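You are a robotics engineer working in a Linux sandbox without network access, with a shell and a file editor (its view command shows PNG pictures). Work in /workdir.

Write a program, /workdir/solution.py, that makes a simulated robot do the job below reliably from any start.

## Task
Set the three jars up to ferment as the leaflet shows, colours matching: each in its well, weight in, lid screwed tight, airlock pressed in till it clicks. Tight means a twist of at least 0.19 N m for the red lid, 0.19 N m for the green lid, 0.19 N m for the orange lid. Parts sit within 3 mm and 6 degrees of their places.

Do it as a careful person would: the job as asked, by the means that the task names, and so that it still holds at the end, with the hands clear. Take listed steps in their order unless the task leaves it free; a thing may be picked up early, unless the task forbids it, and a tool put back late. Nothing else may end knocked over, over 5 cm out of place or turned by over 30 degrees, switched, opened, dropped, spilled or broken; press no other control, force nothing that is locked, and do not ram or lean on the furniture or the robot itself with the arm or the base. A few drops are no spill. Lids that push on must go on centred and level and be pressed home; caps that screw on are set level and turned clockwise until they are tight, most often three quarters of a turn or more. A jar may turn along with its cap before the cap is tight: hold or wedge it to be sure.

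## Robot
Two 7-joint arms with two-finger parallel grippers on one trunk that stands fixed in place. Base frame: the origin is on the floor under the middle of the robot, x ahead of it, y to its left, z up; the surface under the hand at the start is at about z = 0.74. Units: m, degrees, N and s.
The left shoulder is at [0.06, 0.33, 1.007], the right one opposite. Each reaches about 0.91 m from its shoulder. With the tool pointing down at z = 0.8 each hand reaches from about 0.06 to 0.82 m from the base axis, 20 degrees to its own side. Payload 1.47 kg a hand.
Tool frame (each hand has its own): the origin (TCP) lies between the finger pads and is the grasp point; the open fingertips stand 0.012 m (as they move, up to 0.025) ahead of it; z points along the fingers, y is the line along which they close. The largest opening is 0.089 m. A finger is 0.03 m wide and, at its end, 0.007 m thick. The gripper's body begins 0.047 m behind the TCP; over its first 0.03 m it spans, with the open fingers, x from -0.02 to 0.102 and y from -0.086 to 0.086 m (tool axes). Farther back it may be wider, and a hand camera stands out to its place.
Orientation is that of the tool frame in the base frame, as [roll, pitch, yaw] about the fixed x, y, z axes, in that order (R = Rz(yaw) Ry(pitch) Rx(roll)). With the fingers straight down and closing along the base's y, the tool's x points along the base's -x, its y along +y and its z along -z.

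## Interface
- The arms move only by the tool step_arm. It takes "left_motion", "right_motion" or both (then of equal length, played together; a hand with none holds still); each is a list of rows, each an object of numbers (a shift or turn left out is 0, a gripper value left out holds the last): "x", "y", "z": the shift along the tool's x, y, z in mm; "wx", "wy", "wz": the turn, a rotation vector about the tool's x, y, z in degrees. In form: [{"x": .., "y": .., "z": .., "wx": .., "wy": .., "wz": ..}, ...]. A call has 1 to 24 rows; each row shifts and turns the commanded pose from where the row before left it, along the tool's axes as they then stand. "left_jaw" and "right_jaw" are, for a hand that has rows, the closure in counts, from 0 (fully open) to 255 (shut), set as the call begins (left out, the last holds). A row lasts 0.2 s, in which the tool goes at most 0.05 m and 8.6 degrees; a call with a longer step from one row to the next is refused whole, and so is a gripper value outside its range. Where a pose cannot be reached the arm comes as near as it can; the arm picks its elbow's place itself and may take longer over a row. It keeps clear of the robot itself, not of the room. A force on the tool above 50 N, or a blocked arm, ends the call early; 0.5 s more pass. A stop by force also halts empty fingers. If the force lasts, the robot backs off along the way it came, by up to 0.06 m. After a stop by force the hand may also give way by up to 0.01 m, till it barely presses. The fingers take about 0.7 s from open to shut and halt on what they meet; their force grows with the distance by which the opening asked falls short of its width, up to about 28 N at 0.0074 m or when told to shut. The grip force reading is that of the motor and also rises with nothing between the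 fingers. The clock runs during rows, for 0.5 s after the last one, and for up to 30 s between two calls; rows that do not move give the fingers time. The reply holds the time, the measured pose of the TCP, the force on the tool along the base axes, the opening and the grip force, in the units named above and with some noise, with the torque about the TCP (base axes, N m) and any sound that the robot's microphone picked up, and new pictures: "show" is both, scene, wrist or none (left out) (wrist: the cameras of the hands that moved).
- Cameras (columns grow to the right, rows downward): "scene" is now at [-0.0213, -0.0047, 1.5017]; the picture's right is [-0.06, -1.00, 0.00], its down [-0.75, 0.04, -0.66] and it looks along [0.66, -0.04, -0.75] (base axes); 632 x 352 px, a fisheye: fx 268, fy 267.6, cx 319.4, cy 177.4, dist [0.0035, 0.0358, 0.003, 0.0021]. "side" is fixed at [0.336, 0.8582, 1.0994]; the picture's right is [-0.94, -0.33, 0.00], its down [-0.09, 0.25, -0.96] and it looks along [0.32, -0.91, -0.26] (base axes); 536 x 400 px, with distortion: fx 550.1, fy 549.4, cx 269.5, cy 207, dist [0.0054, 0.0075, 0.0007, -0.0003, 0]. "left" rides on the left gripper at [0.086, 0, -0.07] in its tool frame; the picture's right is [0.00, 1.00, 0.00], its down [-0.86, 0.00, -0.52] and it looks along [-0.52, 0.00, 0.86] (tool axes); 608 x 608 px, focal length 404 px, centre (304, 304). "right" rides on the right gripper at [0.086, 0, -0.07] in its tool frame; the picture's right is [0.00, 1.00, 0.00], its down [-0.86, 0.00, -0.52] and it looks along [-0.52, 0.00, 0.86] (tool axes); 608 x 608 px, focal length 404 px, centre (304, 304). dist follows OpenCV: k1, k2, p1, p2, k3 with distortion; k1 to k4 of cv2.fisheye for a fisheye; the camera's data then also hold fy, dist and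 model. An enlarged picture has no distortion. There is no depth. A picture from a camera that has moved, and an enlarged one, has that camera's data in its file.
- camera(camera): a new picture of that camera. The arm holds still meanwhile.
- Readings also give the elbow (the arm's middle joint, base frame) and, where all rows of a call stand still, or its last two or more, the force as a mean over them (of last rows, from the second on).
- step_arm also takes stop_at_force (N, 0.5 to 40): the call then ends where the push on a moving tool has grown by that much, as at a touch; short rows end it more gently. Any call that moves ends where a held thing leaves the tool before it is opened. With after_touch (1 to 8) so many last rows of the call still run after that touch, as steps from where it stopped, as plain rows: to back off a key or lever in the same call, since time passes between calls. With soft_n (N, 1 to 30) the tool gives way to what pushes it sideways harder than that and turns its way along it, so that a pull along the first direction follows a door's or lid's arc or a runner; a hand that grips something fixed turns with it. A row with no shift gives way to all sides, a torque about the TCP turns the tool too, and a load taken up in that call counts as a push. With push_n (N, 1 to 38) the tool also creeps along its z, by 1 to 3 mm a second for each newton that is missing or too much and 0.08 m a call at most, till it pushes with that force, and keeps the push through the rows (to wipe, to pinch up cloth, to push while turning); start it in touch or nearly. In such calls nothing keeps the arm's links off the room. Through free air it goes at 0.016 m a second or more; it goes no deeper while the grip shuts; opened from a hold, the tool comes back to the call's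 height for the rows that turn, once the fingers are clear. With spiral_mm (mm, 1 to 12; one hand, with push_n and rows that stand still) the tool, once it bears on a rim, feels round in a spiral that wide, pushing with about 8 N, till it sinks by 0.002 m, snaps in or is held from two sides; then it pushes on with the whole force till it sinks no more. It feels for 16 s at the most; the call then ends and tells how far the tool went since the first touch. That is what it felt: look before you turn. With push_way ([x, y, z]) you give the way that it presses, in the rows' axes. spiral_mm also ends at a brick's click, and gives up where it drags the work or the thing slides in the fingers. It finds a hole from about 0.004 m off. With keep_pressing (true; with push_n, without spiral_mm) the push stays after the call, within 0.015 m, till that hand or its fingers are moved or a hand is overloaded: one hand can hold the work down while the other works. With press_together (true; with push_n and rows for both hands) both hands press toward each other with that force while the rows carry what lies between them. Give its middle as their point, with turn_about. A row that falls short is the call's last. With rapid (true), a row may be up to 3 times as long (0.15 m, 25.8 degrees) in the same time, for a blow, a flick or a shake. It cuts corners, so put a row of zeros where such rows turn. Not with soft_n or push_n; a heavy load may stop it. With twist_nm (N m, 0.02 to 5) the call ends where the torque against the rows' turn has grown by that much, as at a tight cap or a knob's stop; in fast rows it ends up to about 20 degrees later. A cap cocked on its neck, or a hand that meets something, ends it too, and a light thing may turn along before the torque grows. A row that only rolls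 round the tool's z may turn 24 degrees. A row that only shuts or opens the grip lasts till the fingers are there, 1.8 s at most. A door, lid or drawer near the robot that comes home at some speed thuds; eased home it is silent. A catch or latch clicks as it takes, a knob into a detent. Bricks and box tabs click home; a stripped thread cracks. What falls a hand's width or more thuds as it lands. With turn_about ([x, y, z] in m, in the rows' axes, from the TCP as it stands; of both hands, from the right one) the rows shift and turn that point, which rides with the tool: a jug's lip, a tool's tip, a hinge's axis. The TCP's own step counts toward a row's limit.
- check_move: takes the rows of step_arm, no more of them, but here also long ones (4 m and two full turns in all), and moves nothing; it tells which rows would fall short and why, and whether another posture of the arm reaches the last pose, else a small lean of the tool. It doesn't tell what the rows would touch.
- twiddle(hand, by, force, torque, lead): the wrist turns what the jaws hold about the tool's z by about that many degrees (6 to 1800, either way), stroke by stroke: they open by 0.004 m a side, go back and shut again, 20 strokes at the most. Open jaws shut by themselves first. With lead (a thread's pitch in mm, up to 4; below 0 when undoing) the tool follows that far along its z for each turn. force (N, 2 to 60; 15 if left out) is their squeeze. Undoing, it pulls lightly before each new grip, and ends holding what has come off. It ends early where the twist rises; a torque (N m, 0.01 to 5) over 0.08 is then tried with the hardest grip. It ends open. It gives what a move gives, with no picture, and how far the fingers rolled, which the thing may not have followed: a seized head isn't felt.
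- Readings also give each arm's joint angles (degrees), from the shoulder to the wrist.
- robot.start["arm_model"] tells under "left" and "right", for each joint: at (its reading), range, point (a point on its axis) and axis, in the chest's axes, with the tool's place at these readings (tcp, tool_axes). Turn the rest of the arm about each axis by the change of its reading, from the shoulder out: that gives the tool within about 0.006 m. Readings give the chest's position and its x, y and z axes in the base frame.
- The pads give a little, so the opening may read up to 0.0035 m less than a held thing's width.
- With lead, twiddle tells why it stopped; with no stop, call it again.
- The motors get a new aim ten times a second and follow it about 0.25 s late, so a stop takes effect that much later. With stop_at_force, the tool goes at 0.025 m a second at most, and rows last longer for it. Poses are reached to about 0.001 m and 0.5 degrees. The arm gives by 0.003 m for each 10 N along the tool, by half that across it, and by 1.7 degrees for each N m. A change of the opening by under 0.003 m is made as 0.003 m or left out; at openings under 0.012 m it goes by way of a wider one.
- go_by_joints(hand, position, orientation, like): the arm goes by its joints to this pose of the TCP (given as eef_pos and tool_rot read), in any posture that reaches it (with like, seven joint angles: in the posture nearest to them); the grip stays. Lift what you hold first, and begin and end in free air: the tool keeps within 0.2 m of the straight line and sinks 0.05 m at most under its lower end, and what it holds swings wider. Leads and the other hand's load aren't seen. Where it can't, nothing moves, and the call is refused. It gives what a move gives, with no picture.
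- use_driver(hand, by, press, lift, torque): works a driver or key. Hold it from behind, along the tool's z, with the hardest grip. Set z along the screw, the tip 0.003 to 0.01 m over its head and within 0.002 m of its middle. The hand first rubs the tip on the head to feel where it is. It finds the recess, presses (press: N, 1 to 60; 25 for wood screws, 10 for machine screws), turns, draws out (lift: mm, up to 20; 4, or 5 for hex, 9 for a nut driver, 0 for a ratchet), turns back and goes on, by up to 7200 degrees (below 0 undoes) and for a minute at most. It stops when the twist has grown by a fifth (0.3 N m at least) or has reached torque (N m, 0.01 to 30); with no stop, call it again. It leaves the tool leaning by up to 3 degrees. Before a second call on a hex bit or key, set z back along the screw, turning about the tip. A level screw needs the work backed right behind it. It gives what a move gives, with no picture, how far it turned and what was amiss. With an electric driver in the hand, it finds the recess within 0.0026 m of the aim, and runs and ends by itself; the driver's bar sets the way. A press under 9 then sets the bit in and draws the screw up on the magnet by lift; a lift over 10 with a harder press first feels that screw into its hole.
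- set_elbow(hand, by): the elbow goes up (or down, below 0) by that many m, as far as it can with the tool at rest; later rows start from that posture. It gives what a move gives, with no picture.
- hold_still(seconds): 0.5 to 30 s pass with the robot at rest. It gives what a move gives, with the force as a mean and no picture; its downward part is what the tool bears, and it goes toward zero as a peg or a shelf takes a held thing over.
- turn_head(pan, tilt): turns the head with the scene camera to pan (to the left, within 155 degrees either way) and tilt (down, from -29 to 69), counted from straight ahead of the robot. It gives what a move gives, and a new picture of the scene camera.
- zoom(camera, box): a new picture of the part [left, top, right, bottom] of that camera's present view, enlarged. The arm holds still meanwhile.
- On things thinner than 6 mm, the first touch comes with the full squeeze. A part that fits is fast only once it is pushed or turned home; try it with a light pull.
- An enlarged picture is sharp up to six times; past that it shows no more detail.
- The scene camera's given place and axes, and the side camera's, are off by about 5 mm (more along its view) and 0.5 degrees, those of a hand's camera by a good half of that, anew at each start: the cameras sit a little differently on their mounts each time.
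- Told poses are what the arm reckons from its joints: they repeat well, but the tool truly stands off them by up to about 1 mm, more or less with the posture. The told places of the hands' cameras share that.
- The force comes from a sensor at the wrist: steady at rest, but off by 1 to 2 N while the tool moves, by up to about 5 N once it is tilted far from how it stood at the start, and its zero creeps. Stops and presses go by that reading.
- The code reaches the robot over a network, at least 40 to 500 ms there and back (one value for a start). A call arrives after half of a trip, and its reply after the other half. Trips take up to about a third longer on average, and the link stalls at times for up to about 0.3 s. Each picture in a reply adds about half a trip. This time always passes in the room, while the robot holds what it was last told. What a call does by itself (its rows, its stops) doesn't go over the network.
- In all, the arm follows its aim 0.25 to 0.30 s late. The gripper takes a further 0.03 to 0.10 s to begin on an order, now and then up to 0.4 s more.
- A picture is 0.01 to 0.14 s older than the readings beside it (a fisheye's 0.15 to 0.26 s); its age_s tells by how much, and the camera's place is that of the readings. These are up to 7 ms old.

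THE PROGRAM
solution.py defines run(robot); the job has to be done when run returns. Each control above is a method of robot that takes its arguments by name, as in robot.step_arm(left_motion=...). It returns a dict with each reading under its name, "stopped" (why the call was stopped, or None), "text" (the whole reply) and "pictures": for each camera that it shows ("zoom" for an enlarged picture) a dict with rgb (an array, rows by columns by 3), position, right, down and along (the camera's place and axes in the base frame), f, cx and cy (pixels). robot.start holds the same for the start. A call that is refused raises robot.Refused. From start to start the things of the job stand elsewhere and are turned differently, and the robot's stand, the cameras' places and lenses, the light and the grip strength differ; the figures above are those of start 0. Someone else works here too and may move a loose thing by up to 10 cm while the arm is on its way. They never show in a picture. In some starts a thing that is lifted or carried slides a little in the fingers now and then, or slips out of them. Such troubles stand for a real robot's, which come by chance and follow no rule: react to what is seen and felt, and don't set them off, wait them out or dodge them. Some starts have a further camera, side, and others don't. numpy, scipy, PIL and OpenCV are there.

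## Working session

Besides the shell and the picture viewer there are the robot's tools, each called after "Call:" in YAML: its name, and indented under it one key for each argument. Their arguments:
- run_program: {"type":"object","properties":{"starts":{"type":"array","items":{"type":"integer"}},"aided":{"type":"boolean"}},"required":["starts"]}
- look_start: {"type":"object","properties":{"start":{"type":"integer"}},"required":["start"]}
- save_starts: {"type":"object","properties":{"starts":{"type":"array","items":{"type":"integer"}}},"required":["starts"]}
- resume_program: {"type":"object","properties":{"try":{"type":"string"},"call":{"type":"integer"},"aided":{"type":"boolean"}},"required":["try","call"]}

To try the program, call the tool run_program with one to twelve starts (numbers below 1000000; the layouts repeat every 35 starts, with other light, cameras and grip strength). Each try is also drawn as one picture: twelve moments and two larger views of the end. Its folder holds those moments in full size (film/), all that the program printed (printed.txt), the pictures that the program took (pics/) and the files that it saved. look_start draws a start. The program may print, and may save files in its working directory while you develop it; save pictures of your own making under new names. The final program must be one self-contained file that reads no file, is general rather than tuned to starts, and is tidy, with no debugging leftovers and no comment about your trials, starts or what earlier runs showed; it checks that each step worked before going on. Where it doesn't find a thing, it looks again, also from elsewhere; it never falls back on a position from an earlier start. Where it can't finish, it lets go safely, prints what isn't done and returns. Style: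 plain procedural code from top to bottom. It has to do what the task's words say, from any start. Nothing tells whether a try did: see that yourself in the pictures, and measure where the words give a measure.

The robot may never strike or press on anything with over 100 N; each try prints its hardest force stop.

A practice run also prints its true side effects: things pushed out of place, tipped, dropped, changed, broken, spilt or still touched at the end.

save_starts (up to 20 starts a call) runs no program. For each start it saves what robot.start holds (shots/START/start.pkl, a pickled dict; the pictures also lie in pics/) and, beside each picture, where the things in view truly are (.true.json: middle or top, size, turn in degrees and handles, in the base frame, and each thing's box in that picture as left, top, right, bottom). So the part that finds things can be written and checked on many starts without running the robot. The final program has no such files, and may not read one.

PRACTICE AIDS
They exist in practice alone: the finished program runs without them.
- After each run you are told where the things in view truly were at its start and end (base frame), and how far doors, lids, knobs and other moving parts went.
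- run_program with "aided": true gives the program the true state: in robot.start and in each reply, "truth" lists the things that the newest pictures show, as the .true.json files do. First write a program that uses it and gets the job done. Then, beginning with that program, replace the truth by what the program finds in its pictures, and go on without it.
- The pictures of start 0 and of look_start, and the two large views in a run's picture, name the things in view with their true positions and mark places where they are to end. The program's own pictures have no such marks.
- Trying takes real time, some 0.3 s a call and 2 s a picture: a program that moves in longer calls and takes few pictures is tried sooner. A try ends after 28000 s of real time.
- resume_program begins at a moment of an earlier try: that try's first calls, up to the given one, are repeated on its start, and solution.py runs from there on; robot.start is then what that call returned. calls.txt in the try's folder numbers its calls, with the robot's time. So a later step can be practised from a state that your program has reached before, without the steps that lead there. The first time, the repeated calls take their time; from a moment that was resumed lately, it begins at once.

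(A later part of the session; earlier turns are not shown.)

```bash
cd /workdir; ls; ls dev; wc -l dev/p*.py; cat dev/build.sh
```

```text
__pycache__
dev
log.txt
pics
runs
shots
solution.py
start0
adopt.py
base.py
build.sh
cal.pkl
cand.pkl
col2.py
colors.py
data.py
dims.py
drops.py
e1.py
e10.py
e11.py
e12.py
e13.py
e14.py
e15.py
e16.py
e17.py
e2.py
e3.py
e4.py
e5.py
e6.py
e7.py
e8.py
e9.py
ed.py
feel.py
feel2.py
final.py
h.sh
insp.pkl
insp_new.py
kin.py
lay.py
logger.py
m.png
mkres.py
mont.py
off.py
off2.py
old_p2.py
p1_motion.py
p2_vision.py
p3_finding.py
p4_handling.py
p5_steps.py
pic.py
prof.py
reg.py
res.py
short.py
slides.py
slips.py
stats.py
t.py
t1.py
t10.py
t11.py
t12.py
t13.py
t14.py
t15.py
t16.py
t17.py
t18.py
t19.py
t2.py
t20.py
t21.py
t22.py
t23.py
t24.py
t25.py
t26.py
t27.py
t28.py
t29.py
t3.py
t30.py
t31.py
t32.py
t33.py
t34.py
t35.py
t36.py
t37.py
t38.py
t39.py
t4.py
t40.py
t41.py
t5.py
t6.py
t7.py
t8.py
t9.py
tail.py
v0.py
v1.py
wdrift.py
what.py
woff.py
wrel.py
wrel2.py
  244 dev/p1_motion.py
  310 dev/p2_vision.py
  234 dev/p3_finding.py
  323 dev/p4_handling.py
  280 dev/p5_steps.py
   22 dev/pic.py
   36 dev/prof.py
 1449 total
#!/bin/bash
cd /workdir/dev
cat p1_motion.py p2_vision.py p3_finding.py p4_handling.py p5_steps.py > final.py
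if [ "$1" = final ]; then cp final.py ../solution.py; else cat final.py logger.py tail.py $@ > ../solution.py; fi
python3 -m py_compile ../solution.py && wc -l ../solution.py
```

```bash
cd /workdir/dev; cat p1_motion.py
```

```text
"""Sets three jars up to ferment: jars into their wells, then weights, lids and airlocks."""
import itertools
import math

import cv2
import numpy as np
from scipy.optimize import least_squares
from scipy.spatial.transform import Rotation

COLOURS = ("red", "green", "orange")
UP = np.array([0.0, 0.0, 1.0])

# The robot. A hand's attitude is its heading (where its camera side points) and its lean from
# straight down toward that heading, so the fingers always close along a level line.
SIDE = {"left": 1.0, "right": -1.0}
SHOULDER = {"left": np.array([0.06, 0.33, 1.007]), "right": np.array([0.06, -0.33, 1.007])}
OTHER = {"left": "right", "right": "left"}
TCP, CAMERA = np.zeros(3), np.array([0.086, 0.0, -0.07])
FULL_GAP = 0.089
# The least distance from the wrist to the shoulder at which the arm still moves freely.
FOLDED = 0.185
# How far the aim of a pushing hand is shifted along x, y and z for each N that is amiss.
GIVE = np.array([0.0003, 0.0003, 0.0005])

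# Heights above the table and sizes of the parts, in m.
TABLE = 0.74
BOARD_TOP, WELL_FLOOR, WELL_PITCH = 0.028, 0.008, 0.105
JAR_HEIGHT, JAR_RADIUS, VEG_TOP = 0.108, 0.0315, 0.070
WEIGHT_HEIGHT, KNOB_WIDTH = 0.022, 0.014
LID_SKIRT, LID_HEIGHT, LID_RADIUS = 0.016, 0.020, 0.030
AIRLOCK_HEIGHT, AIRLOCK_FOOT = 0.083, 0.012
RIM = TABLE + WELL_FLOOR + JAR_HEIGHT

state = {}


class Trouble(Exception):
    """A step did not go as it should."""


def at(point, z):
    return np.array([point[0], point[1], z], float)


def apart(a, b):
    return math.hypot(a[0] - b[0], a[1] - b[1])


def way(degrees):
    return np.array([math.cos(math.radians(degrees)), math.sin(math.radians(degrees)), 0.0])


def wrap(degrees):
    return (degrees + 180.0) % 360.0 - 180.0


# ---------------------------------------------------------------------------------------- moving

def call(name, **given):
    try:
        reply = getattr(state["robot"], name)(**given)
    except state["robot"].Refused as refusal:
        raise Trouble(f"{name} was refused: {refusal}")
    if "left_eef_pos" in reply:
        state["reading"] = reply
    state["clicks"] += any(sound in reply["text"].partition("heard:")[2] for sound in ("snap", "click"))
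    return reply


def reading(hand, name):
    return np.array(state["reading"][f"{hand}_{name}"], float)


def measured(hand):
    return reading(hand, "eef_pos"), Rotation.from_euler("xyz", reading(hand, "tool_rot"), degrees=True).as_matrix()


def load(hand, point=TCP):
    """The force on the tool, and as a fourth value the twist about the upright line through a point of it."""
    force = reading(hand, "contact_force")
    torque = reading(hand, "wrist_torque") - np.cross(measured(hand)[1] @ point, force)
    return np.append(force, torque[2])


def attitude(heading, lean):
    return Rotation.from_euler("xyz", [180.0, -lean, heading], degrees=True).as_matrix()


def righting_lean(axis):
    """The lean at which this direction of the tool frame points up."""
    return math.degrees(math.atan2(axis[0], -axis[2]))


def bearing(hand, point):
    """The heading that points from the shoulder to the point."""
    return math.degrees(math.atan2(point[1] - SHOULDER[hand][1], point[0] - SHOULDER[hand][0]))


def stretch(hand, tcp, heading, lean):
    """How far the wrist is from the shoulder."""
    z = attitude(heading, lean)[:, 2]
    to_shoulder = SHOULDER[hand] - (tcp - 0.247 * z)
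    along = to_shoulder @ z
    return math.hypot(along, np.linalg.norm(to_shoulder - along * z) - 0.076)


def in_reach(hand, tcp, heading, lean, limit=0.630):
    return FOLDED <= stretch(hand, tcp, heading, lean) <= limit


def stretches(hand, *poses):
    """The stretches along the straight moves through these poses, each of x, y, z, heading and lean."""
    between = np.concatenate([np.linspace(first, second, 8)[1:] for first, second in zip(poses, poses[1:])])
    return [stretch(hand, pose[:3], pose[3], pose[4]) for pose in between]


def drawn_in(hand, tcp, heading, lean, limit):
    """The place, moved toward the shoulder as far as the arm's reach requires."""
    places = [tcp - back * way(bearing(hand, tcp)) for back in np.arange(0.0, 0.15, 0.005)]
    return next((place for place in places if stretch(hand, place, heading, lean) <= limit), tcp)


def least_lean(hand, tcp, off_heading=0.0, limit=0.630):
    for lean in range(60):
        if in_reach(hand, tcp, bearing(hand, tcp) + off_heading, lean, limit):
            return float(lean)
    raise Trouble("it is out of reach")


def fingertip(gap):
    """The middle between the fingertips in the tool frame: they advance as they close."""
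    return np.array([0.0, 0.0, math.sqrt(0.055 ** 2 - (0.0355 - (FULL_GAP - gap) / 2) ** 2) - 0.030])


def place_of(hand, point=TCP):
    """Where a point of the tool frame is commanded to be."""
    aim = state[hand]
    return aim["position"] + aim["axes"] @ point


def follow_reading(hand, share):
    """Draws the record of the commanded pose toward the measured one."""
    aim = state[hand]
    position, axes = measured(hand)
    shift = position - aim["position"]
    turn = Rotation.from_matrix(axes @ aim["axes"].T).as_rotvec()
    aim["position"] = aim["position"] + shift * (1.0 if np.linalg.norm(shift) > 0.0016 else share)
    turn = turn * (1.0 if np.linalg.norm(turn) > 0.012 else share)
    aim["axes"] = Rotation.from_rotvec(turn).as_matrix() @ aim["axes"]


def move(hand, goal, heading=None, lean=None, point=TCP, step=0.04, turn=7.0, gap=None, free=True, **options):
    """Takes a point of the tool frame straight to the goal. A free move has to arrive; any other may be stopped."""
    aim = state[hand]
    start, heading0, lean0 = place_of(hand, point), aim["heading"], aim["lean"]
    heading = heading0 if heading is None else heading
    lean = lean0 if lean is None else lean
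    swing = math.hypot(heading - heading0, lean - lean0)
    length = np.linalg.norm(goal - start) + math.radians(swing) * np.linalg.norm(point)
    count = max(1, math.ceil(length / step), math.ceil(swing / turn))
    if gap is not None:
        options[f"{hand}_jaw"] = int(round(255 * (1 - gap / FULL_GAP)))

    def pose_at(share):
        h, l = heading0 + share * (heading - heading0), lean0 + share * (lean - lean0)
        axes = attitude(h, l)
        return {"position": start + share * (goal - start) - axes @ point, "axes": axes, "heading": h, "lean": l}

    for first in range(0, count, 24):
        last, rows = min(first + 24, count), []
        for k in range(first, last):
            pose = pose_at((k + 1) / count)
            shift = aim["axes"].T @ (pose["position"] - aim["position"]) * 1000
            roll = Rotation.from_matrix(aim["axes"].T @ pose["axes"]).as_rotvec(degrees=True)
            rows.append(dict(zip(("x", "y", "z", "wx", "wy", "wz"), map(float, [*shift, *roll]))))
            aim = pose
        reply = call("step_arm", **{f"{hand}_motion": rows}, **options)
        position, axes = measured(hand)

        def miss(pose):
            off = Rotation.from_matrix(axes @ pose["axes"].T).magnitude()
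            return np.linalg.norm(position - pose["position"]) + 0.1 * off

        short = miss(aim) > 0.008
        if reply["stopped"] or (short and free):
            aim = min((pose_at(s) for s in np.linspace(first / count, last / count, 200)), key=miss)
        state[hand] = aim
        if "now the measured one" in (reply["stopped"] or ""):
            follow_reading(hand, 1.0)
        elif free:
            follow_reading(hand, 0.2)
        if "left the tool" in (reply["stopped"] or ""):
            raise Trouble("it slipped out of the fingers")
        if free and (reply["stopped"] or short):
            raise Trouble(f"the {hand} arm did not get through: {reply['stopped'] or 'out of reach'}")
        if reply["stopped"]:
            break
    return reply


def lower(hand, z, point, force, step=0.005, **options):
    """Lowers a point of the tool to a height, or until it meets something; gives the height reached."""
    move(hand, at(place_of(hand, point), z), point=point, step=step, free=False, stop_at_force=force, **options)
    return place_of(hand, point)[2]


def press(hand, zero, most, depth):
    """Presses down in small steps, giving way sideways, till it clicks, bears with so many N or has gone so deep."""
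    clicks, floor, force = state["clicks"], place_of(hand)[2] - depth, load(hand) - zero
    while state["clicks"] == clicks and force[2] < most and place_of(hand)[2] > floor:
        move(hand, place_of(hand) + at(GIVE * force[:3], -0.002), step=0.0015, free=False)
        force = load(hand) - zero
    move(hand, measured(hand)[0], step=0.004, free=False)


def lift(hand, z, point=TCP, step=0.03, **options):
    return move(hand, at(place_of(hand, point), z), point=point, step=step, **options)


def set_gap(hand, gap, **options):
    """Sets the fingers and gives the opening that they reach."""
    jaw = {f"{hand}_motion": [{"z": 0.0}] * 3, f"{hand}_jaw": int(round(255 * (1 - gap / FULL_GAP)))}
    call("step_arm", **jaw, **options)
    return float(reading(hand, "finger_gap"))


def swing_to(hand, position, heading, lean):
    """Goes by the joints into the plain elbow-up posture."""
    like = [-SIDE[hand] * bearing(hand, position), 0.0, 0.0, 110.0, 0.0, 70.0, 0.0]
    reply = call("go_by_joints", hand=hand, position=[float(v) for v in position],
                 orientation=[180.0, -float(lean), float(heading)], like=like)
    state[hand] = {"position": np.array(position, float), "axes": attitude(heading, lean), "heading": heading, "lean": lean}
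    follow_reading(hand, 0.0)
    if reply["stopped"]:
        raise Trouble(f"the {hand} arm did not get through: {reply['stopped']}")


def travel(hand, goal, heading, lean, height, point=TCP, **options):
    """Up to a clear height, across, and down to the goal."""
    if place_of(hand, point)[2] < height - 0.003:
        lift(hand, height, point)
    move(hand, at(goal, max(height, goal[2])), heading, lean, point, **options)
    if goal[2] < height - 0.003:
        move(hand, goal, point=point)
```

```bash
cd /workdir/dev; cat p2_vision.py
```

```text
# ---------------------------------------------------------------------------------------- seeing

# A thing is a dict of kind, colour, foot and axis. Its shape is a list of convex turned parts:
# (radius, height above the foot) pairs, and the look of that part, with {} for the thing's colour.
RING = [(0.0429, 0.0)], "{}"
BAND = [(0.032, 0.074), (0.032, 0.081)], "{} jar"
GLASS = [(0.0309, 0.005), (0.0309, 0.087), (0.0266, 0.108)], "grey"
DISC = [(0.0194, 0.0), (0.02055, 0.0012), (0.02055, 0.0088), (0.0194, 0.010)], "glass"
SKIRT = [(0.03025, 0.0), (0.03025, 0.0158)], "{}"
GROMMET = [(0.0104, 0.016), (0.0104, 0.020)], "dark"
CAP = [(0.0165, 0.075), (0.0165, 0.081), (0.0145, 0.083)], "{}"
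SHAPE = {
    "well": [RING, ([(0.036, 0.0002)], None)],
    "jar": [([(0.026, 0.004), (0.026, 0.068)], "{} jar"), BAND],
    "mouth": [GLASS, ([(0.024, 0.070)], None)],
    "weight": [DISC, ([(0.007, 0.010), (0.007, 0.022)], "glass")],
    "lid": [SKIRT, GROMMET],
    "airlock": [CAP, ([(0.014, 0.038), (0.014, 0.075)], "white"), ([(0.008, 0.016), (0.008, 0.038)], "white"),
                ([(0.0045, 0.0), (0.0045, 0.016)], "white")],
}
EDGES = {"well": [RING], "jar": [BAND], "mouth": [GLASS], "weight": [DISC], "lid": [SKIRT, GROMMET], "airlock": [CAP]}
OUTLINE_POINTS = 90
# The tilts at which a thing comes to rest, each with the height of its foot above the table.
RESTS = {
    "well": [(0, BOARD_TOP)],
    "jar": [(0, 0.0), (90, JAR_RADIUS)],
    "weight": [(0, 0.0), (90, 0.021), (139, 0.021), (180, 0.022)],
    "lid": [(0, 0.0), (90, LID_RADIUS), (180, 0.020)],
    "airlock": [(0, AIRLOCK_FOOT), (88, 0.014)],
}


def ramp(values, low, high):
    return np.clip((values - low) / (high - low), 0.0, 1.0)


def develop(taken, camera):
    """Adds to a picture how much each pixel has of each look, judged against the colour of the table."""
    picture = {key: np.array(taken[key], float) for key in ("position", "right", "down", "along", "f", "cx", "cy")}
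    smooth = cv2.GaussianBlur(taken["rgb"].astype(np.float32), (0, 0), 0.8)
    if camera not in state["table"]:
        lit = smooth[smooth[..., 1] > 0.6 * np.median(smooth[..., 1])]
        blue = np.log((lit[:, 2] + 6) / (lit[:, 0] + 6))
        state["table"][camera] = np.median(lit[abs(blue - np.percentile(blue, 80)) < 0.12], 0)
    r, g, b = np.moveaxis(np.log((smooth + 6) / (state["table"][camera] + 6)), -1, 0)
    light, warm, yellow = g, r - g, g - b
    # Where the red channel is overexposed it is taken to be as strong as the rest of the hue suggests.
    warm = warm + np.maximum(0.85 * yellow - warm, 0) * ramp(smooth[..., 0], 245, 252)
    picture["hue"] = smooth / state["table"][camera] @ np.array([[0, 1, 0], [0.3, -1, 1], [0, 0, -1]], np.float32)
    picture["shows"] = {
        "red": ramp(warm - yellow, 0.35, 0.75),
        "green": ramp(yellow - 1.5 * warm, 0.4, 0.8),
        "orange": ramp(np.minimum(warm, yellow + 0.05), 0.53, 0.66),
        "red jar": ramp(warm - yellow, 0.03, 0.18) * ramp(yellow - 0.15 * warm, 0.19, 0.12),
        "green jar": ramp(yellow, 0.17, 0.25) * ramp(yellow - warm, 0.02, 0.1) * ramp(warm, 0.37, 0.27),
        "orange jar": ramp(warm - 0.5 * yellow, 0.16, 0.3) * ramp(yellow - 0.15 * warm, 0.09, 0.16),
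        "glass": ramp(yellow - warm, 0.04, 0.10) * ramp(yellow + np.maximum(warm, 0), 0.36, 0.27) * ramp(light, -0.65, -0.4),
        "grey": ramp(light, -0.1, -0.35) * ramp(warm, 0.5, 0.35) * ramp(yellow, 0.45, 0.3),
        "white": ramp(light, 0.0, 0.2) * ramp(warm, 0.03, 0.08) * ramp(warm + yellow, 0.75, 0.55),
        "dark": ramp(np.maximum(r, g), -0.15, -0.6),
    }
    return picture


def remounted(picture, mount):
    """The picture with its camera shifted and turned, in the camera's own axes."""
    axes = np.stack([picture["right"], picture["down"], picture["along"]], 1)
    right, down, along = (axes @ Rotation.from_rotvec(mount[3:]).as_matrix()).T
    return dict(picture, position=picture["position"] + axes @ mount[:3], right=right, down=down, along=along)


def project(picture, points):
    ray = points - picture["position"]
    flat = np.stack([ray @ picture["right"], ray @ picture["down"]], -1) / np.maximum(ray @ picture["along"], 0.02)[..., None]
    return flat * picture["f"] + [picture["cx"], picture["cy"]]


def in_view(picture, pixels, margin):
    return ((pixels > margin) & (pixels < np.array(picture["hue"].shape[1::-1]) - margin)).all(-1)


def sample(image, pixels):
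    return cv2.remap(image, (pixels - 0.5).astype(np.float32), None, cv2.INTER_LINEAR)


def across(axis):
    """Two unit vectors square to the axis and to each other."""
    first = np.cross(axis, [0.6, 0.8, 0.01] if abs(axis[2]) > 0.5 else UP)
    first /= np.linalg.norm(first)
    return np.array([first, np.cross(axis, first)])


def surface(thing, profile, count=72):
    angles = np.arange(count) * 2 * np.pi / count
    outward = np.stack([np.cos(angles), np.sin(angles)], 1) @ across(thing["axis"])
    return np.concatenate([thing["foot"] + height * thing["axis"] + radius * outward for radius, height in profile])


def middle(thing):
    """The middle of a thing's main part."""
    return thing["foot"] + thing["axis"] * np.mean([height for _, height in SHAPE[thing["kind"]][0][0]])


def upright(thing):
    return thing["axis"][2] > math.cos(math.radians(5))


def rings(thing):
    """The thing's outer shape as (radius, height) pairs."""
    if thing["kind"] == "jar":
        return [(JAR_RADIUS, 0.0), (JAR_RADIUS, 0.044), (JAR_RADIUS, 0.087), (0.027, JAR_HEIGHT)]
    return [ring for profile, _ in SHAPE[thing["kind"]] for ring in profile]


def hull(thing):
    return surface(thing, rings(thing), 16)


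def likeness(picture, thing, shifts):
    """How well the picture shows the thing, from 0 to 1, at each of these shifts of its place."""
    centre = project(picture, middle(thing))
    spots = project(picture, middle(thing) + shifts)
    if not in_view(picture, spots, -40).any():
        return np.zeros(len(shifts))
    pieces = []
    for part in SHAPE[thing["kind"]]:
        points, look = surface(thing, part[0], 24), part[1] and part[1].format(thing["colour"])
        staves = [points[[k, (k + 1) % 24, 24 + k, 24 + (k + 1) % 24]] for k in range(24)] if part is BAND else [points]
        pieces += [(points.mean(0) @ (picture["position"] - middle(thing)), project(picture, stave) - centre, look) for stave in staves]
    looks = list(dict.fromkeys([None] + [look for _, _, look in pieces]))
    size = max(np.abs(corners).max() for _, corners, _ in pieces)
    scale = min(1.0, 40 / size)
    border = int(size * scale / 6) + 2
    half = int(size * scale) + border + 1
    drawing = np.zeros((2 * half + 1, 2 * half + 1), np.uint8)
    for _, corners, look in sorted(pieces, key=lambda piece: piece[0]):
        cv2.fillConvexPoly(drawing, cv2.convexHull(np.round((corners * scale + half) * 16).astype(np.int32)), looks.index(look), shift=4)
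    spots = np.clip(spots, -200, 850) * scale
    corner = spots.min(0) - half - 1
    window = np.array([[scale, 0, scale / 2 - corner[0]], [0, scale, scale / 2 - corner[1]]])
    extent = tuple(int(v) for v in spots.max(0) - corner + half + 3)
    answers = []
    for number, look in enumerate(looks):
        inside = (drawing == number).astype(np.float32)
        if look and inside.sum() > 0.04 * np.count_nonzero(drawing):
            around = cv2.dilate(inside, cv2.getStructuringElement(cv2.MORPH_ELLIPSE, (2 * border + 1,) * 2)) - inside
            seen = cv2.warpAffine(picture["shows"][look], window, extent)
            answers.append(cv2.matchTemplate(seen, inside / inside.sum() - around / around.sum(), cv2.TM_CCORR))
    return sample(np.mean(answers[:1] + answers, 0), (spots - corner - half + 0.5)[:, None])[:, 0]


def grid(half, step, axes=np.eye(3)[:2]):
    line = np.arange(-round(half / step), round(half / step) + 1) * step
    return np.stack(np.meshgrid(*[line] * len(axes)), -1).reshape(-1, len(axes)) @ axes


def search(pictures, poses, shifts):
    """The pose, with one of the shifts, that the pictures show best. It comes with its score."""
    best = None
    for pose in poses:
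        scores = np.mean([likeness(picture, pose, shifts) for picture in pictures], 0) * (1.0 if upright(pose) else 0.85)
        if best is None or scores.max() > best["score"]:
            best = dict(pose, foot=pose["foot"] + shifts[scores.argmax()], score=float(scores.max()))
    return best


def posed(thing, place, axis):
    """The thing with the middle of its main part at this place."""
    thing = dict(thing, axis=axis)
    return dict(thing, foot=thing["foot"] + place - middle(thing))


def seen_at(picture, pixel, z):
    """The point at this height that a pixel shows."""
    ray = picture["along"] + (pixel - [picture["cx"], picture["cy"]]) / picture["f"] @ [picture["right"], picture["down"]]
    return picture["position"] + ray * (z - picture["position"][2]) / ray[2]


def resting_poses(thing, picture, pixel, rests, floor=TABLE, step=20):
    """The thing in each of these rests and in every direction, at this spot of the picture."""
    poses = []
    for tilt, height in rests:
        for heading in range(0, 360, step) if tilt % 180 else [0]:
            axis = UP * math.cos(math.radians(tilt)) + way(heading) * math.sin(math.radians(tilt))
            z = middle(dict(thing, foot=UP * (floor + height), axis=axis))[2]
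            poses.append(posed(thing, seen_at(picture, pixel, z), axis))
    return poses


def on_table(point):
    return 0.27 < point[0] < 1.02 and abs(point[1]) < 0.66


def pixels_per_metre(picture):
    return picture["f"] / (picture["position"][2] - TABLE)


def papers(picture):
    """The outlines of the large white patches."""
    outlines = cv2.findContours((picture["shows"]["white"] > 0.5).astype(np.uint8), cv2.RETR_EXTERNAL, cv2.CHAIN_APPROX_NONE)[0]
    return [outline for outline in outlines if cv2.contourArea(outline) > (0.07 * pixels_per_metre(picture)) ** 2]


def covered(picture, outlines, margin):
    """A mask of the outlines' hulls, widened by so many m on the table."""
    mask = np.zeros(picture["hue"].shape[:2], np.float32)
    for outline in outlines:
        corners = cv2.convexHull(outline.astype(np.int32))
        cv2.fillConvexPoly(mask, corners, 1.0)
        cv2.polylines(mask, [corners], True, 1.0, 1 + int(2 * margin * pixels_per_metre(picture)))
    return mask


def sightings(picture, thing, others):
    """The places where the picture shows something like the thing, other than known things and the leaflet's drawings."""
    known = covered(picture, [project(picture, hull(other)) for other in others], 0.0)
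    paper = covered(picture, papers(picture), 0.006)
    reach, found = int(0.02 * pixels_per_metre(picture)), []
    crowd = cv2.GaussianBlur(picture["shows"][SHAPE[thing["kind"]][0][1].format(thing["colour"])] * (1 - known), (0, 0), reach / 2)
    peaks = (crowd > 0.06) & (crowd >= cv2.dilate(crowd, np.ones((2 * reach + 1,) * 2, np.uint8)))
    for pixel, rest in itertools.product(cv2.connectedComponentsWithStats(peaks.astype(np.uint8))[3][1:], RESTS[thing["kind"]]):
        poses = resting_poses(thing, picture, pixel, [rest])
        if not on_table(middle(poses[0])):
            continue
        pose = search([picture], poses, grid(0.048 if thing["kind"] == "well" else 0.03, 0.002))
        if pose["score"] > 0.25:
            pose = search([picture], resting_poses(thing, picture, project(picture, middle(pose)), [rest]), grid(0.012, 0.001))
            spots = project(picture, np.array([[middle(pose), at(pose["foot"], TABLE + 0.01)]]))
            if pose["score"] > 0.35 and sample(known, spots)[0, 0] + sample(paper, spots)[0, 1] < 0.5:
                found.append(pose)
    return found


def find_edges(picture, thing, part, reach):
    """Pairs points of a part's outline with the edges that lie within so many pixels across it."""
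    points = surface(thing, part[0])
    corners = cv2.convexHull(project(picture, points).astype(np.float32), returnPoints=False)[:, 0]
    loop = points[np.append(corners, corners[0])]
    run = np.append(0, np.cumsum(np.linalg.norm(np.diff(project(picture, loop), axis=0), axis=1)))
    points = np.stack([np.interp(np.arange(OUTLINE_POINTS) * run[-1] / OUTLINE_POINTS, run, column) for column in loop.T], 1)
    pixels = project(picture, points)
    normals = (np.roll(pixels, -1, 0) - np.roll(pixels, 1, 0)) @ [[0, -1], [1, 0]]
    normals /= np.linalg.norm(normals, axis=1, keepdims=True)
    steps = np.arange(-reach - 3, reach + 3.1, 0.5)
    lines = pixels[:, None] + steps[:, None] * normals[:, None]
    hues, own = sample(picture["hue"], lines), sample(picture["shows"][part[1].format(thing["colour"])], lines)
    change = np.linalg.norm(hues[:, 7:-3] - hues[:, 3:-7], axis=2)
    ends = own[:, :-10] - own[:, 10:]
    rows = np.arange(OUTLINE_POINTS)
    best = 1 + (change * (0.1 + np.maximum(ends, 0)))[:, 1:-1].argmax(1)
    for _ in range(2):
        best = np.clip(best + np.argmax([change[rows, best + k] for k in (-1, 0, 1)], 0) - 1, 1, change.shape[1] - 2)
    before, peak, after = (change[rows, best + k] for k in (-1, 0, 1))
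    fine = 0.5 * (before - after) / np.minimum(before + after - 2 * peak, -1e-6)
    edges = pixels + (steps[best + 5] + 0.5 * np.clip(fine, -1, 1))[:, None] * normals
    clear = in_view(picture, pixels, reach + 4) & (peak > 0.025) & (peak >= np.maximum(before, after)) & (ends[rows, best] > 0.15)
    return points[clear], normals[clear], edges[clear]


def fit(pictures, thing, turns=(), reaches=(10, 5, 2)):
    """Shifts and turns the thing till its outline lies on the pictures' edges. Support is the share of it that does."""
    turns = 30 * np.reshape(turns, (-1, 3))
    for reach in reaches:
        pairs = [(picture, *find_edges(picture, thing, part, reach)) for picture in pictures for part in EDGES[thing["kind"]]]
        if sum(len(points) for _, points, _, _ in pairs) < 12:
            return dict(thing, support=0.0)
        centre = middle(thing)

        def misses(change):
            return np.concatenate([
                ((project(picture, points + change[:3] + np.cross(change[3:] @ turns, points - centre)) - edges) * normals).sum(1)
                for picture, points, normals, edges in pairs])

        solved = least_squares(misses, np.zeros(3 + len(turns)), loss="cauchy", f_scale=reach / 6, x_scale=0.001)
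        thing = posed(thing, centre + solved.x[:3], Rotation.from_rotvec(solved.x[3:] @ turns).apply(thing["axis"]))
    return dict(thing, support=np.count_nonzero(abs(solved.fun) < 0.8) / OUTLINE_POINTS / len(pairs))


def refind(picture, thing, spread):
    """The thing as the picture shows it, within so many m of where it is thought to be."""
    pose = search([picture], [thing], grid(spread, 0.001))
    return max((fit([picture], pose, (), reaches) for reaches in ((10, 5, 2), (4, 2))), key=lambda fitted: fitted["support"])


def levelled(picture, thing, z):
    """The thing moved along the line of sight till its foot is at this height."""
    place = seen_at(picture, project(picture, middle(thing)), middle(thing)[2] + z - thing["foot"][2])
    return posed(thing, place, thing["axis"])


def afloat(thing):
    """How far the thing's lowest point is from a surface that could bear it."""
    floors = np.array([0.0, BOARD_TOP, {"jar": WELL_FLOOR, "airlock": AIRLOCK_FOOT}.get(thing["kind"], 0.0)])
    return np.abs(hull(thing)[:, 2].min() - TABLE - floors).min()


def study(pictures, thing):
    """Works out from two views how a thing lies that is not plainly upright."""
    pixel, found = project(pictures[0], middle(thing)), []
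    for floor in (TABLE, TABLE + BOARD_TOP):
        for rest in RESTS[thing["kind"]]:
            pose = search(pictures, resting_poses(thing, pictures[0], pixel, [rest], floor, 10), grid(0.012, 0.001))
            found.append((pose["score"], pose))
            for turns, doubt in (((), 0.0), (across(pose["axis"]), 0.04)):
                fitted = search(pictures, [fit(pictures, pose, turns, (12, 8, 5, 2))], np.zeros((1, 3)))
                found.append((fitted["score"] + 0.3 * fitted["support"] - doubt - 20 * max(afloat(fitted) - 0.003, 0), fitted))
    pose = max(found, key=lambda pair: pair[0])[1]
    return levelled(pictures[0], pose, pose["foot"][2] + max(0.0, TABLE - hull(pose)[:, 2].min()))
```

```bash
cd /workdir/dev; cat p3_finding.py
```

```text
# --------------------------------------------------------------------------------------- finding

HEAD_TILES = ([145, 110, 335, 255], [305, 110, 495, 255])
# The support from which a fit is believed: of a thing that is partly hidden, and of one in plain view.
LIKELY, SURE = 0.4, 0.6


def new_thing(kind, colour):
    return {"kind": kind, "colour": colour, "foot": np.zeros(3), "axis": UP, "lost": True, "placed": False,
            "missed": [], "tried": []}


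def known(but=None):
    return [thing for thing in state["things"].values() if not thing["lost"] and thing is not but]


def well_of(thing):
    return state["wells"][thing["colour"]]["foot"]


def ceiling():
    """The height at which the TCP of an empty hand passes over everything."""
    return max([state["top"]] + [hull(thing)[:, 2].max() for thing in known(state["held"])]) + 0.042


def parking(hand):
    return np.array([0.42, 0.60 * SIDE[hand], 1.0])


def fly(hand, tcp, heading, lean, **options):
    """Takes an empty hand over everything to a place, drawing it in on the way where its reach requires that."""
    aim, height = state[hand], ceiling()
    start = np.array([*aim["position"][:2], max(aim["position"][2], height), aim["heading"], aim["lean"]])
    end = np.array([*tcp[:2], max(tcp[2], height), heading, lean])
    via = (start + end) / 2
    if max(stretches(hand, start, end)) > 0.640:
        for _ in range(5):
            via[:3] -= 0.04 * way(bearing(hand, via))
            if max(stretches(hand, start, via, end)) <= 0.640:
                break
        travel(hand, via[:3], via[3], via[4], height, **options)
    travel(hand, tcp, heading, lean, height, **options)


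def awkward(hand):
    """Whether the shoulder, the elbow or the wrist has come to bend the other way, so that the arm reaches less."""
    joints = reading(hand, "joint angles")
    return abs(joints[0]) > 90 or joints[3] < 20 or abs(joints[4]) > 135 or joints[5] < -25


def within_span(hand, place, z, most):
    """The point at this height over a place, moved to where the hand can stand well from the shoulder."""
    return at(SHOULDER[hand], z) + np.clip(apart(SHOULDER[hand], place), 0.32, most) * way(bearing(hand, place))


def unlock(hand):
    """Frees an arm that is at the end of a joint: it goes into its plain posture, high over where its hand is."""
    place = within_span(hand, place_of(hand), 1.05, 0.6)
    swing_to(hand, place, bearing(hand, place), 0.0)


def park(hand):
    """Takes the hand out of the way, and the arm back into its plain posture."""
    place = parking(hand)
    if np.linalg.norm(place_of(hand) - place) > 0.02:
        try:
            fly(hand, place, bearing(hand, place), 0.0, step=0.045)
        except Trouble:
            unlock(hand)
            fly(hand, place, bearing(hand, place), 0.0, step=0.045)
    if awkward(hand):
        swing_to(hand, place, bearing(hand, place), 0.0)


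def go_over(hand, tcp, heading, lean, **options):
    """Makes this hand the working one, with the other out of the way, and takes it to a place."""
    park(OTHER[hand])
    state["hand"] = hand
    if awkward(hand):
        park(hand)
    fly(hand, tcp, heading, lean, **options)


def photograph(hand):
    return remounted(develop(call("camera", camera=hand)["pictures"][hand], hand), state["mount"][hand])


def look_at(hand, place, aside=0.0):
    """A picture of a place and of a good 0.1 m around it."""
    tcp = within_span(hand, place, ceiling(), 0.78) + aside * way(bearing(hand, place) + 90)
    go_over(hand, tcp, bearing(hand, tcp), max(15.0, least_lean(hand, tcp)), gap=FULL_GAP)
    return photograph(hand)


def overlook(hand, place):
    """A picture from straight above a place."""
    camera, heading = at(place, ceiling() + 0.088), bearing(hand, place)
    lean = max(12.0, least_lean(hand, camera - attitude(heading, 12.0) @ CAMERA))
    go_over(hand, camera - attitude(heading, lean) @ CAMERA, heading, lean)
    return photograph(hand)


def outlooks():
    """Sets of pictures that cover the table, each from other places: from the head, then from the hands."""
    for pan in (0, 30, -30):
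        for hand in SIDE:
            park(hand)
        call("turn_head", pan=pan, tilt=48)
        tiles = [develop(call("zoom", camera="scene", box=box)["pictures"]["zoom"], "scene") for box in HEAD_TILES]
        yield [dict(tile, position=tile["position"] + state["head shift"]) for tile in tiles]
    for hand in SIDE:
        yield [look_at(hand, (x, y * SIDE[hand])) for x, y in ((0.5, 0.45), (0.78, 0.45), (0.78, 0.12), (0.5, 0.12))]


def credit(pose):
    """A sighting's score, less where it was sought in vain before, and for a jar on the board, whose wood is alike."""
    misses = sum(apart(middle(pose), place) < 0.04 for place in pose["missed"])
    on_board = pose["kind"] == "jar" and any(apart(middle(pose), well["foot"]) < 0.08 for well in state["wells"].values())
    return pose["score"] * 0.6 ** misses * (0.7 if on_board else 1.0)


def notice(pictures, thing, within=math.inf, least=0.3):
    """Takes the best sighting, within so many m of where the thing was, for its pose. Tells whether there is one."""
    found = [pose for picture in pictures for pose in sightings(picture, thing, known(thing))
             if credit(pose) > least and apart(middle(pose), middle(thing)) < within]
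    if found:
        thing.update(max(found, key=credit), lost=False)
    return bool(found)


def leaflet_discs(picture):
    """Upright cylinders that hold the leaflet, which leans back from its lower edge."""
    mask = covered(picture, papers(picture), 0.0)
    edge = [seen_at(picture, np.array([column, np.flatnonzero(mask[:, column])[-1]]), TABLE)
            for column in np.flatnonzero(mask.any(0))[::20]]
    return [(x + back, y, 0.02, TABLE + 1.4 * back) for x, y, _ in edge if x > 0.78 for back in (0.03, 0.07, 0.11, 0.15)]


def survey():
    """Finds the wells, then the parts, the plainest kinds first so that they are not taken for others."""
    wells = state["wells"].values()
    for number, pictures in enumerate(outlooks()):
        if number == 0:
            state["fixtures"] = [disc for picture in pictures for disc in leaflet_discs(picture)]
        for thing in [*wells, *state["things"].values()]:
            if thing["lost"]:
                notice(pictures, thing)
        if not any(thing["lost"] for thing in [*wells, *state["things"].values()]):
            break
    if any(well["lost"] for well in wells):
        raise Trouble("the wells are nowhere to be seen")
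    weights = sorted((state["things"]["weight", colour] for colour in COLOURS), key=lambda weight: apart(weight["foot"], SHOULDER["right"]))
    for weight, colour in zip(weights, COLOURS[::-1]):
        state["things"]["weight", colour] = dict(weight, colour=colour)


def calibrate(hand):
    """Works out from several views of the wells' rings where they are and how the hand's camera sits on its mount."""
    wells = [state["wells"][colour] for colour in COLOURS]
    centre = at(wells[1]["foot"], 0.97) + [-0.075, 0.03 * SIDE[hand], 0.0]
    seen = []
    for aside, turn, lean in ((0.12, 0, 15), (0, -120, 0), (0, 0, 6), (0, 120, 0)):
        heading = bearing(hand, centre) + turn
        go_over(hand, drawn_in(hand, centre + [0.0, aside * SIDE[hand], 0.0], heading, lean, 0.625), heading, lean, turn=8.4)
        picture = photograph(hand)
        found = [refind(picture, well, 0.035) for well in wells]
        seen += [(picture, k, project(picture, ring["foot"])) for k, ring in enumerate(found) if ring["support"] > SURE]
    if len(seen) < 6:
        raise Trouble("the wells are not seen well enough")

    def centres(guess):
        return [at(guess[6:], TABLE + BOARD_TOP) + k * WELL_PITCH * way(guess[8]) for k in (-1, 0, 1)]

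    def misses(guess):
        return np.concatenate([project(remounted(picture, guess[:6]), centres(guess)[k]) - pixel for picture, k, pixel in seen])

    x, y, _ = wells[2]["foot"] - wells[0]["foot"]
    first = [0, 0, 0, 0, 0, 0, *wells[1]["foot"][:2], math.degrees(math.atan2(y, x))]
    solved = least_squares(misses, first, x_scale=[0.001] * 3 + [0.005] * 3 + [0.001, 0.001, 1], loss="soft_l1", f_scale=0.5).x
    state["mount"][hand] = solved[:6]
    shift = centres(solved)[1] - wells[1]["foot"]
    state["head shift"] = state["head shift"] + shift
    state["fixtures"] = [(x + shift[0], y + shift[1], radius, top) for x, y, radius, top in state["fixtures"]]
    for thing in known():
        thing["foot"] = thing["foot"] + shift
    for well, place in zip(wells, centres(solved)):
        well["foot"] = place


def keep_track(picture, but):
    """Brings the places of the other loose things in the picture up to date."""
    for thing in known(but):
        if not thing["placed"] and in_view(picture, project(picture, middle(thing)), 40):
            pose = search([picture], [thing], grid(0.02, 0.001))
            if pose["score"] > 0.45:
                thing.update(pose)
            else:
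                notice([picture], thing, 0.13, 0.5)


def locate(hand, thing):
    """Looks at the thing from near by, from two more sides unless it plainly stands upright. Tells whether it is there."""
    picture, before = look_at(hand, middle(thing)), thing["axis"]
    if notice([picture], thing, 0.16):
        keep_track(picture, thing)
        pose = fit([picture], thing)
        plain = pose["support"] > (LIKELY if thing["kind"] == "jar" else SURE)
        if plain and upright(thing) and abs(pose["foot"][2] - thing["foot"][2]) < 0.008:
            thing.update(levelled(picture, pose, thing["foot"][2]))
            return True
        pose = study([look_at(hand, middle(thing), aside) for aside in (0.05, -0.05)], thing)
        if thing["kind"] == "lid" and abs(before[2]) < 0.3 and pose["axis"] @ before < -0.7:
            # On its edge a lid looks much the same both ways round, so it is taken to face as it did.
            pose = posed(pose, middle(pose), -pose["axis"])
        if max(pose["score"], pose["support"]) > 0.35:
            thing.update(pose)
            return True
    thing["missed"].append(middle(thing))
    thing["lost"] = True
    return False


def find(thing):
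    """Looks for the thing where it was last, and then all over the table."""
    if not thing["lost"] and locate(taker(thing), thing):
        return
    for pictures in outlooks():
        for _ in range(2):
            if notice(pictures, thing) and locate(taker(thing), thing):
                return
    thing["missed"] = []
    raise Trouble("it is nowhere to be seen")
```

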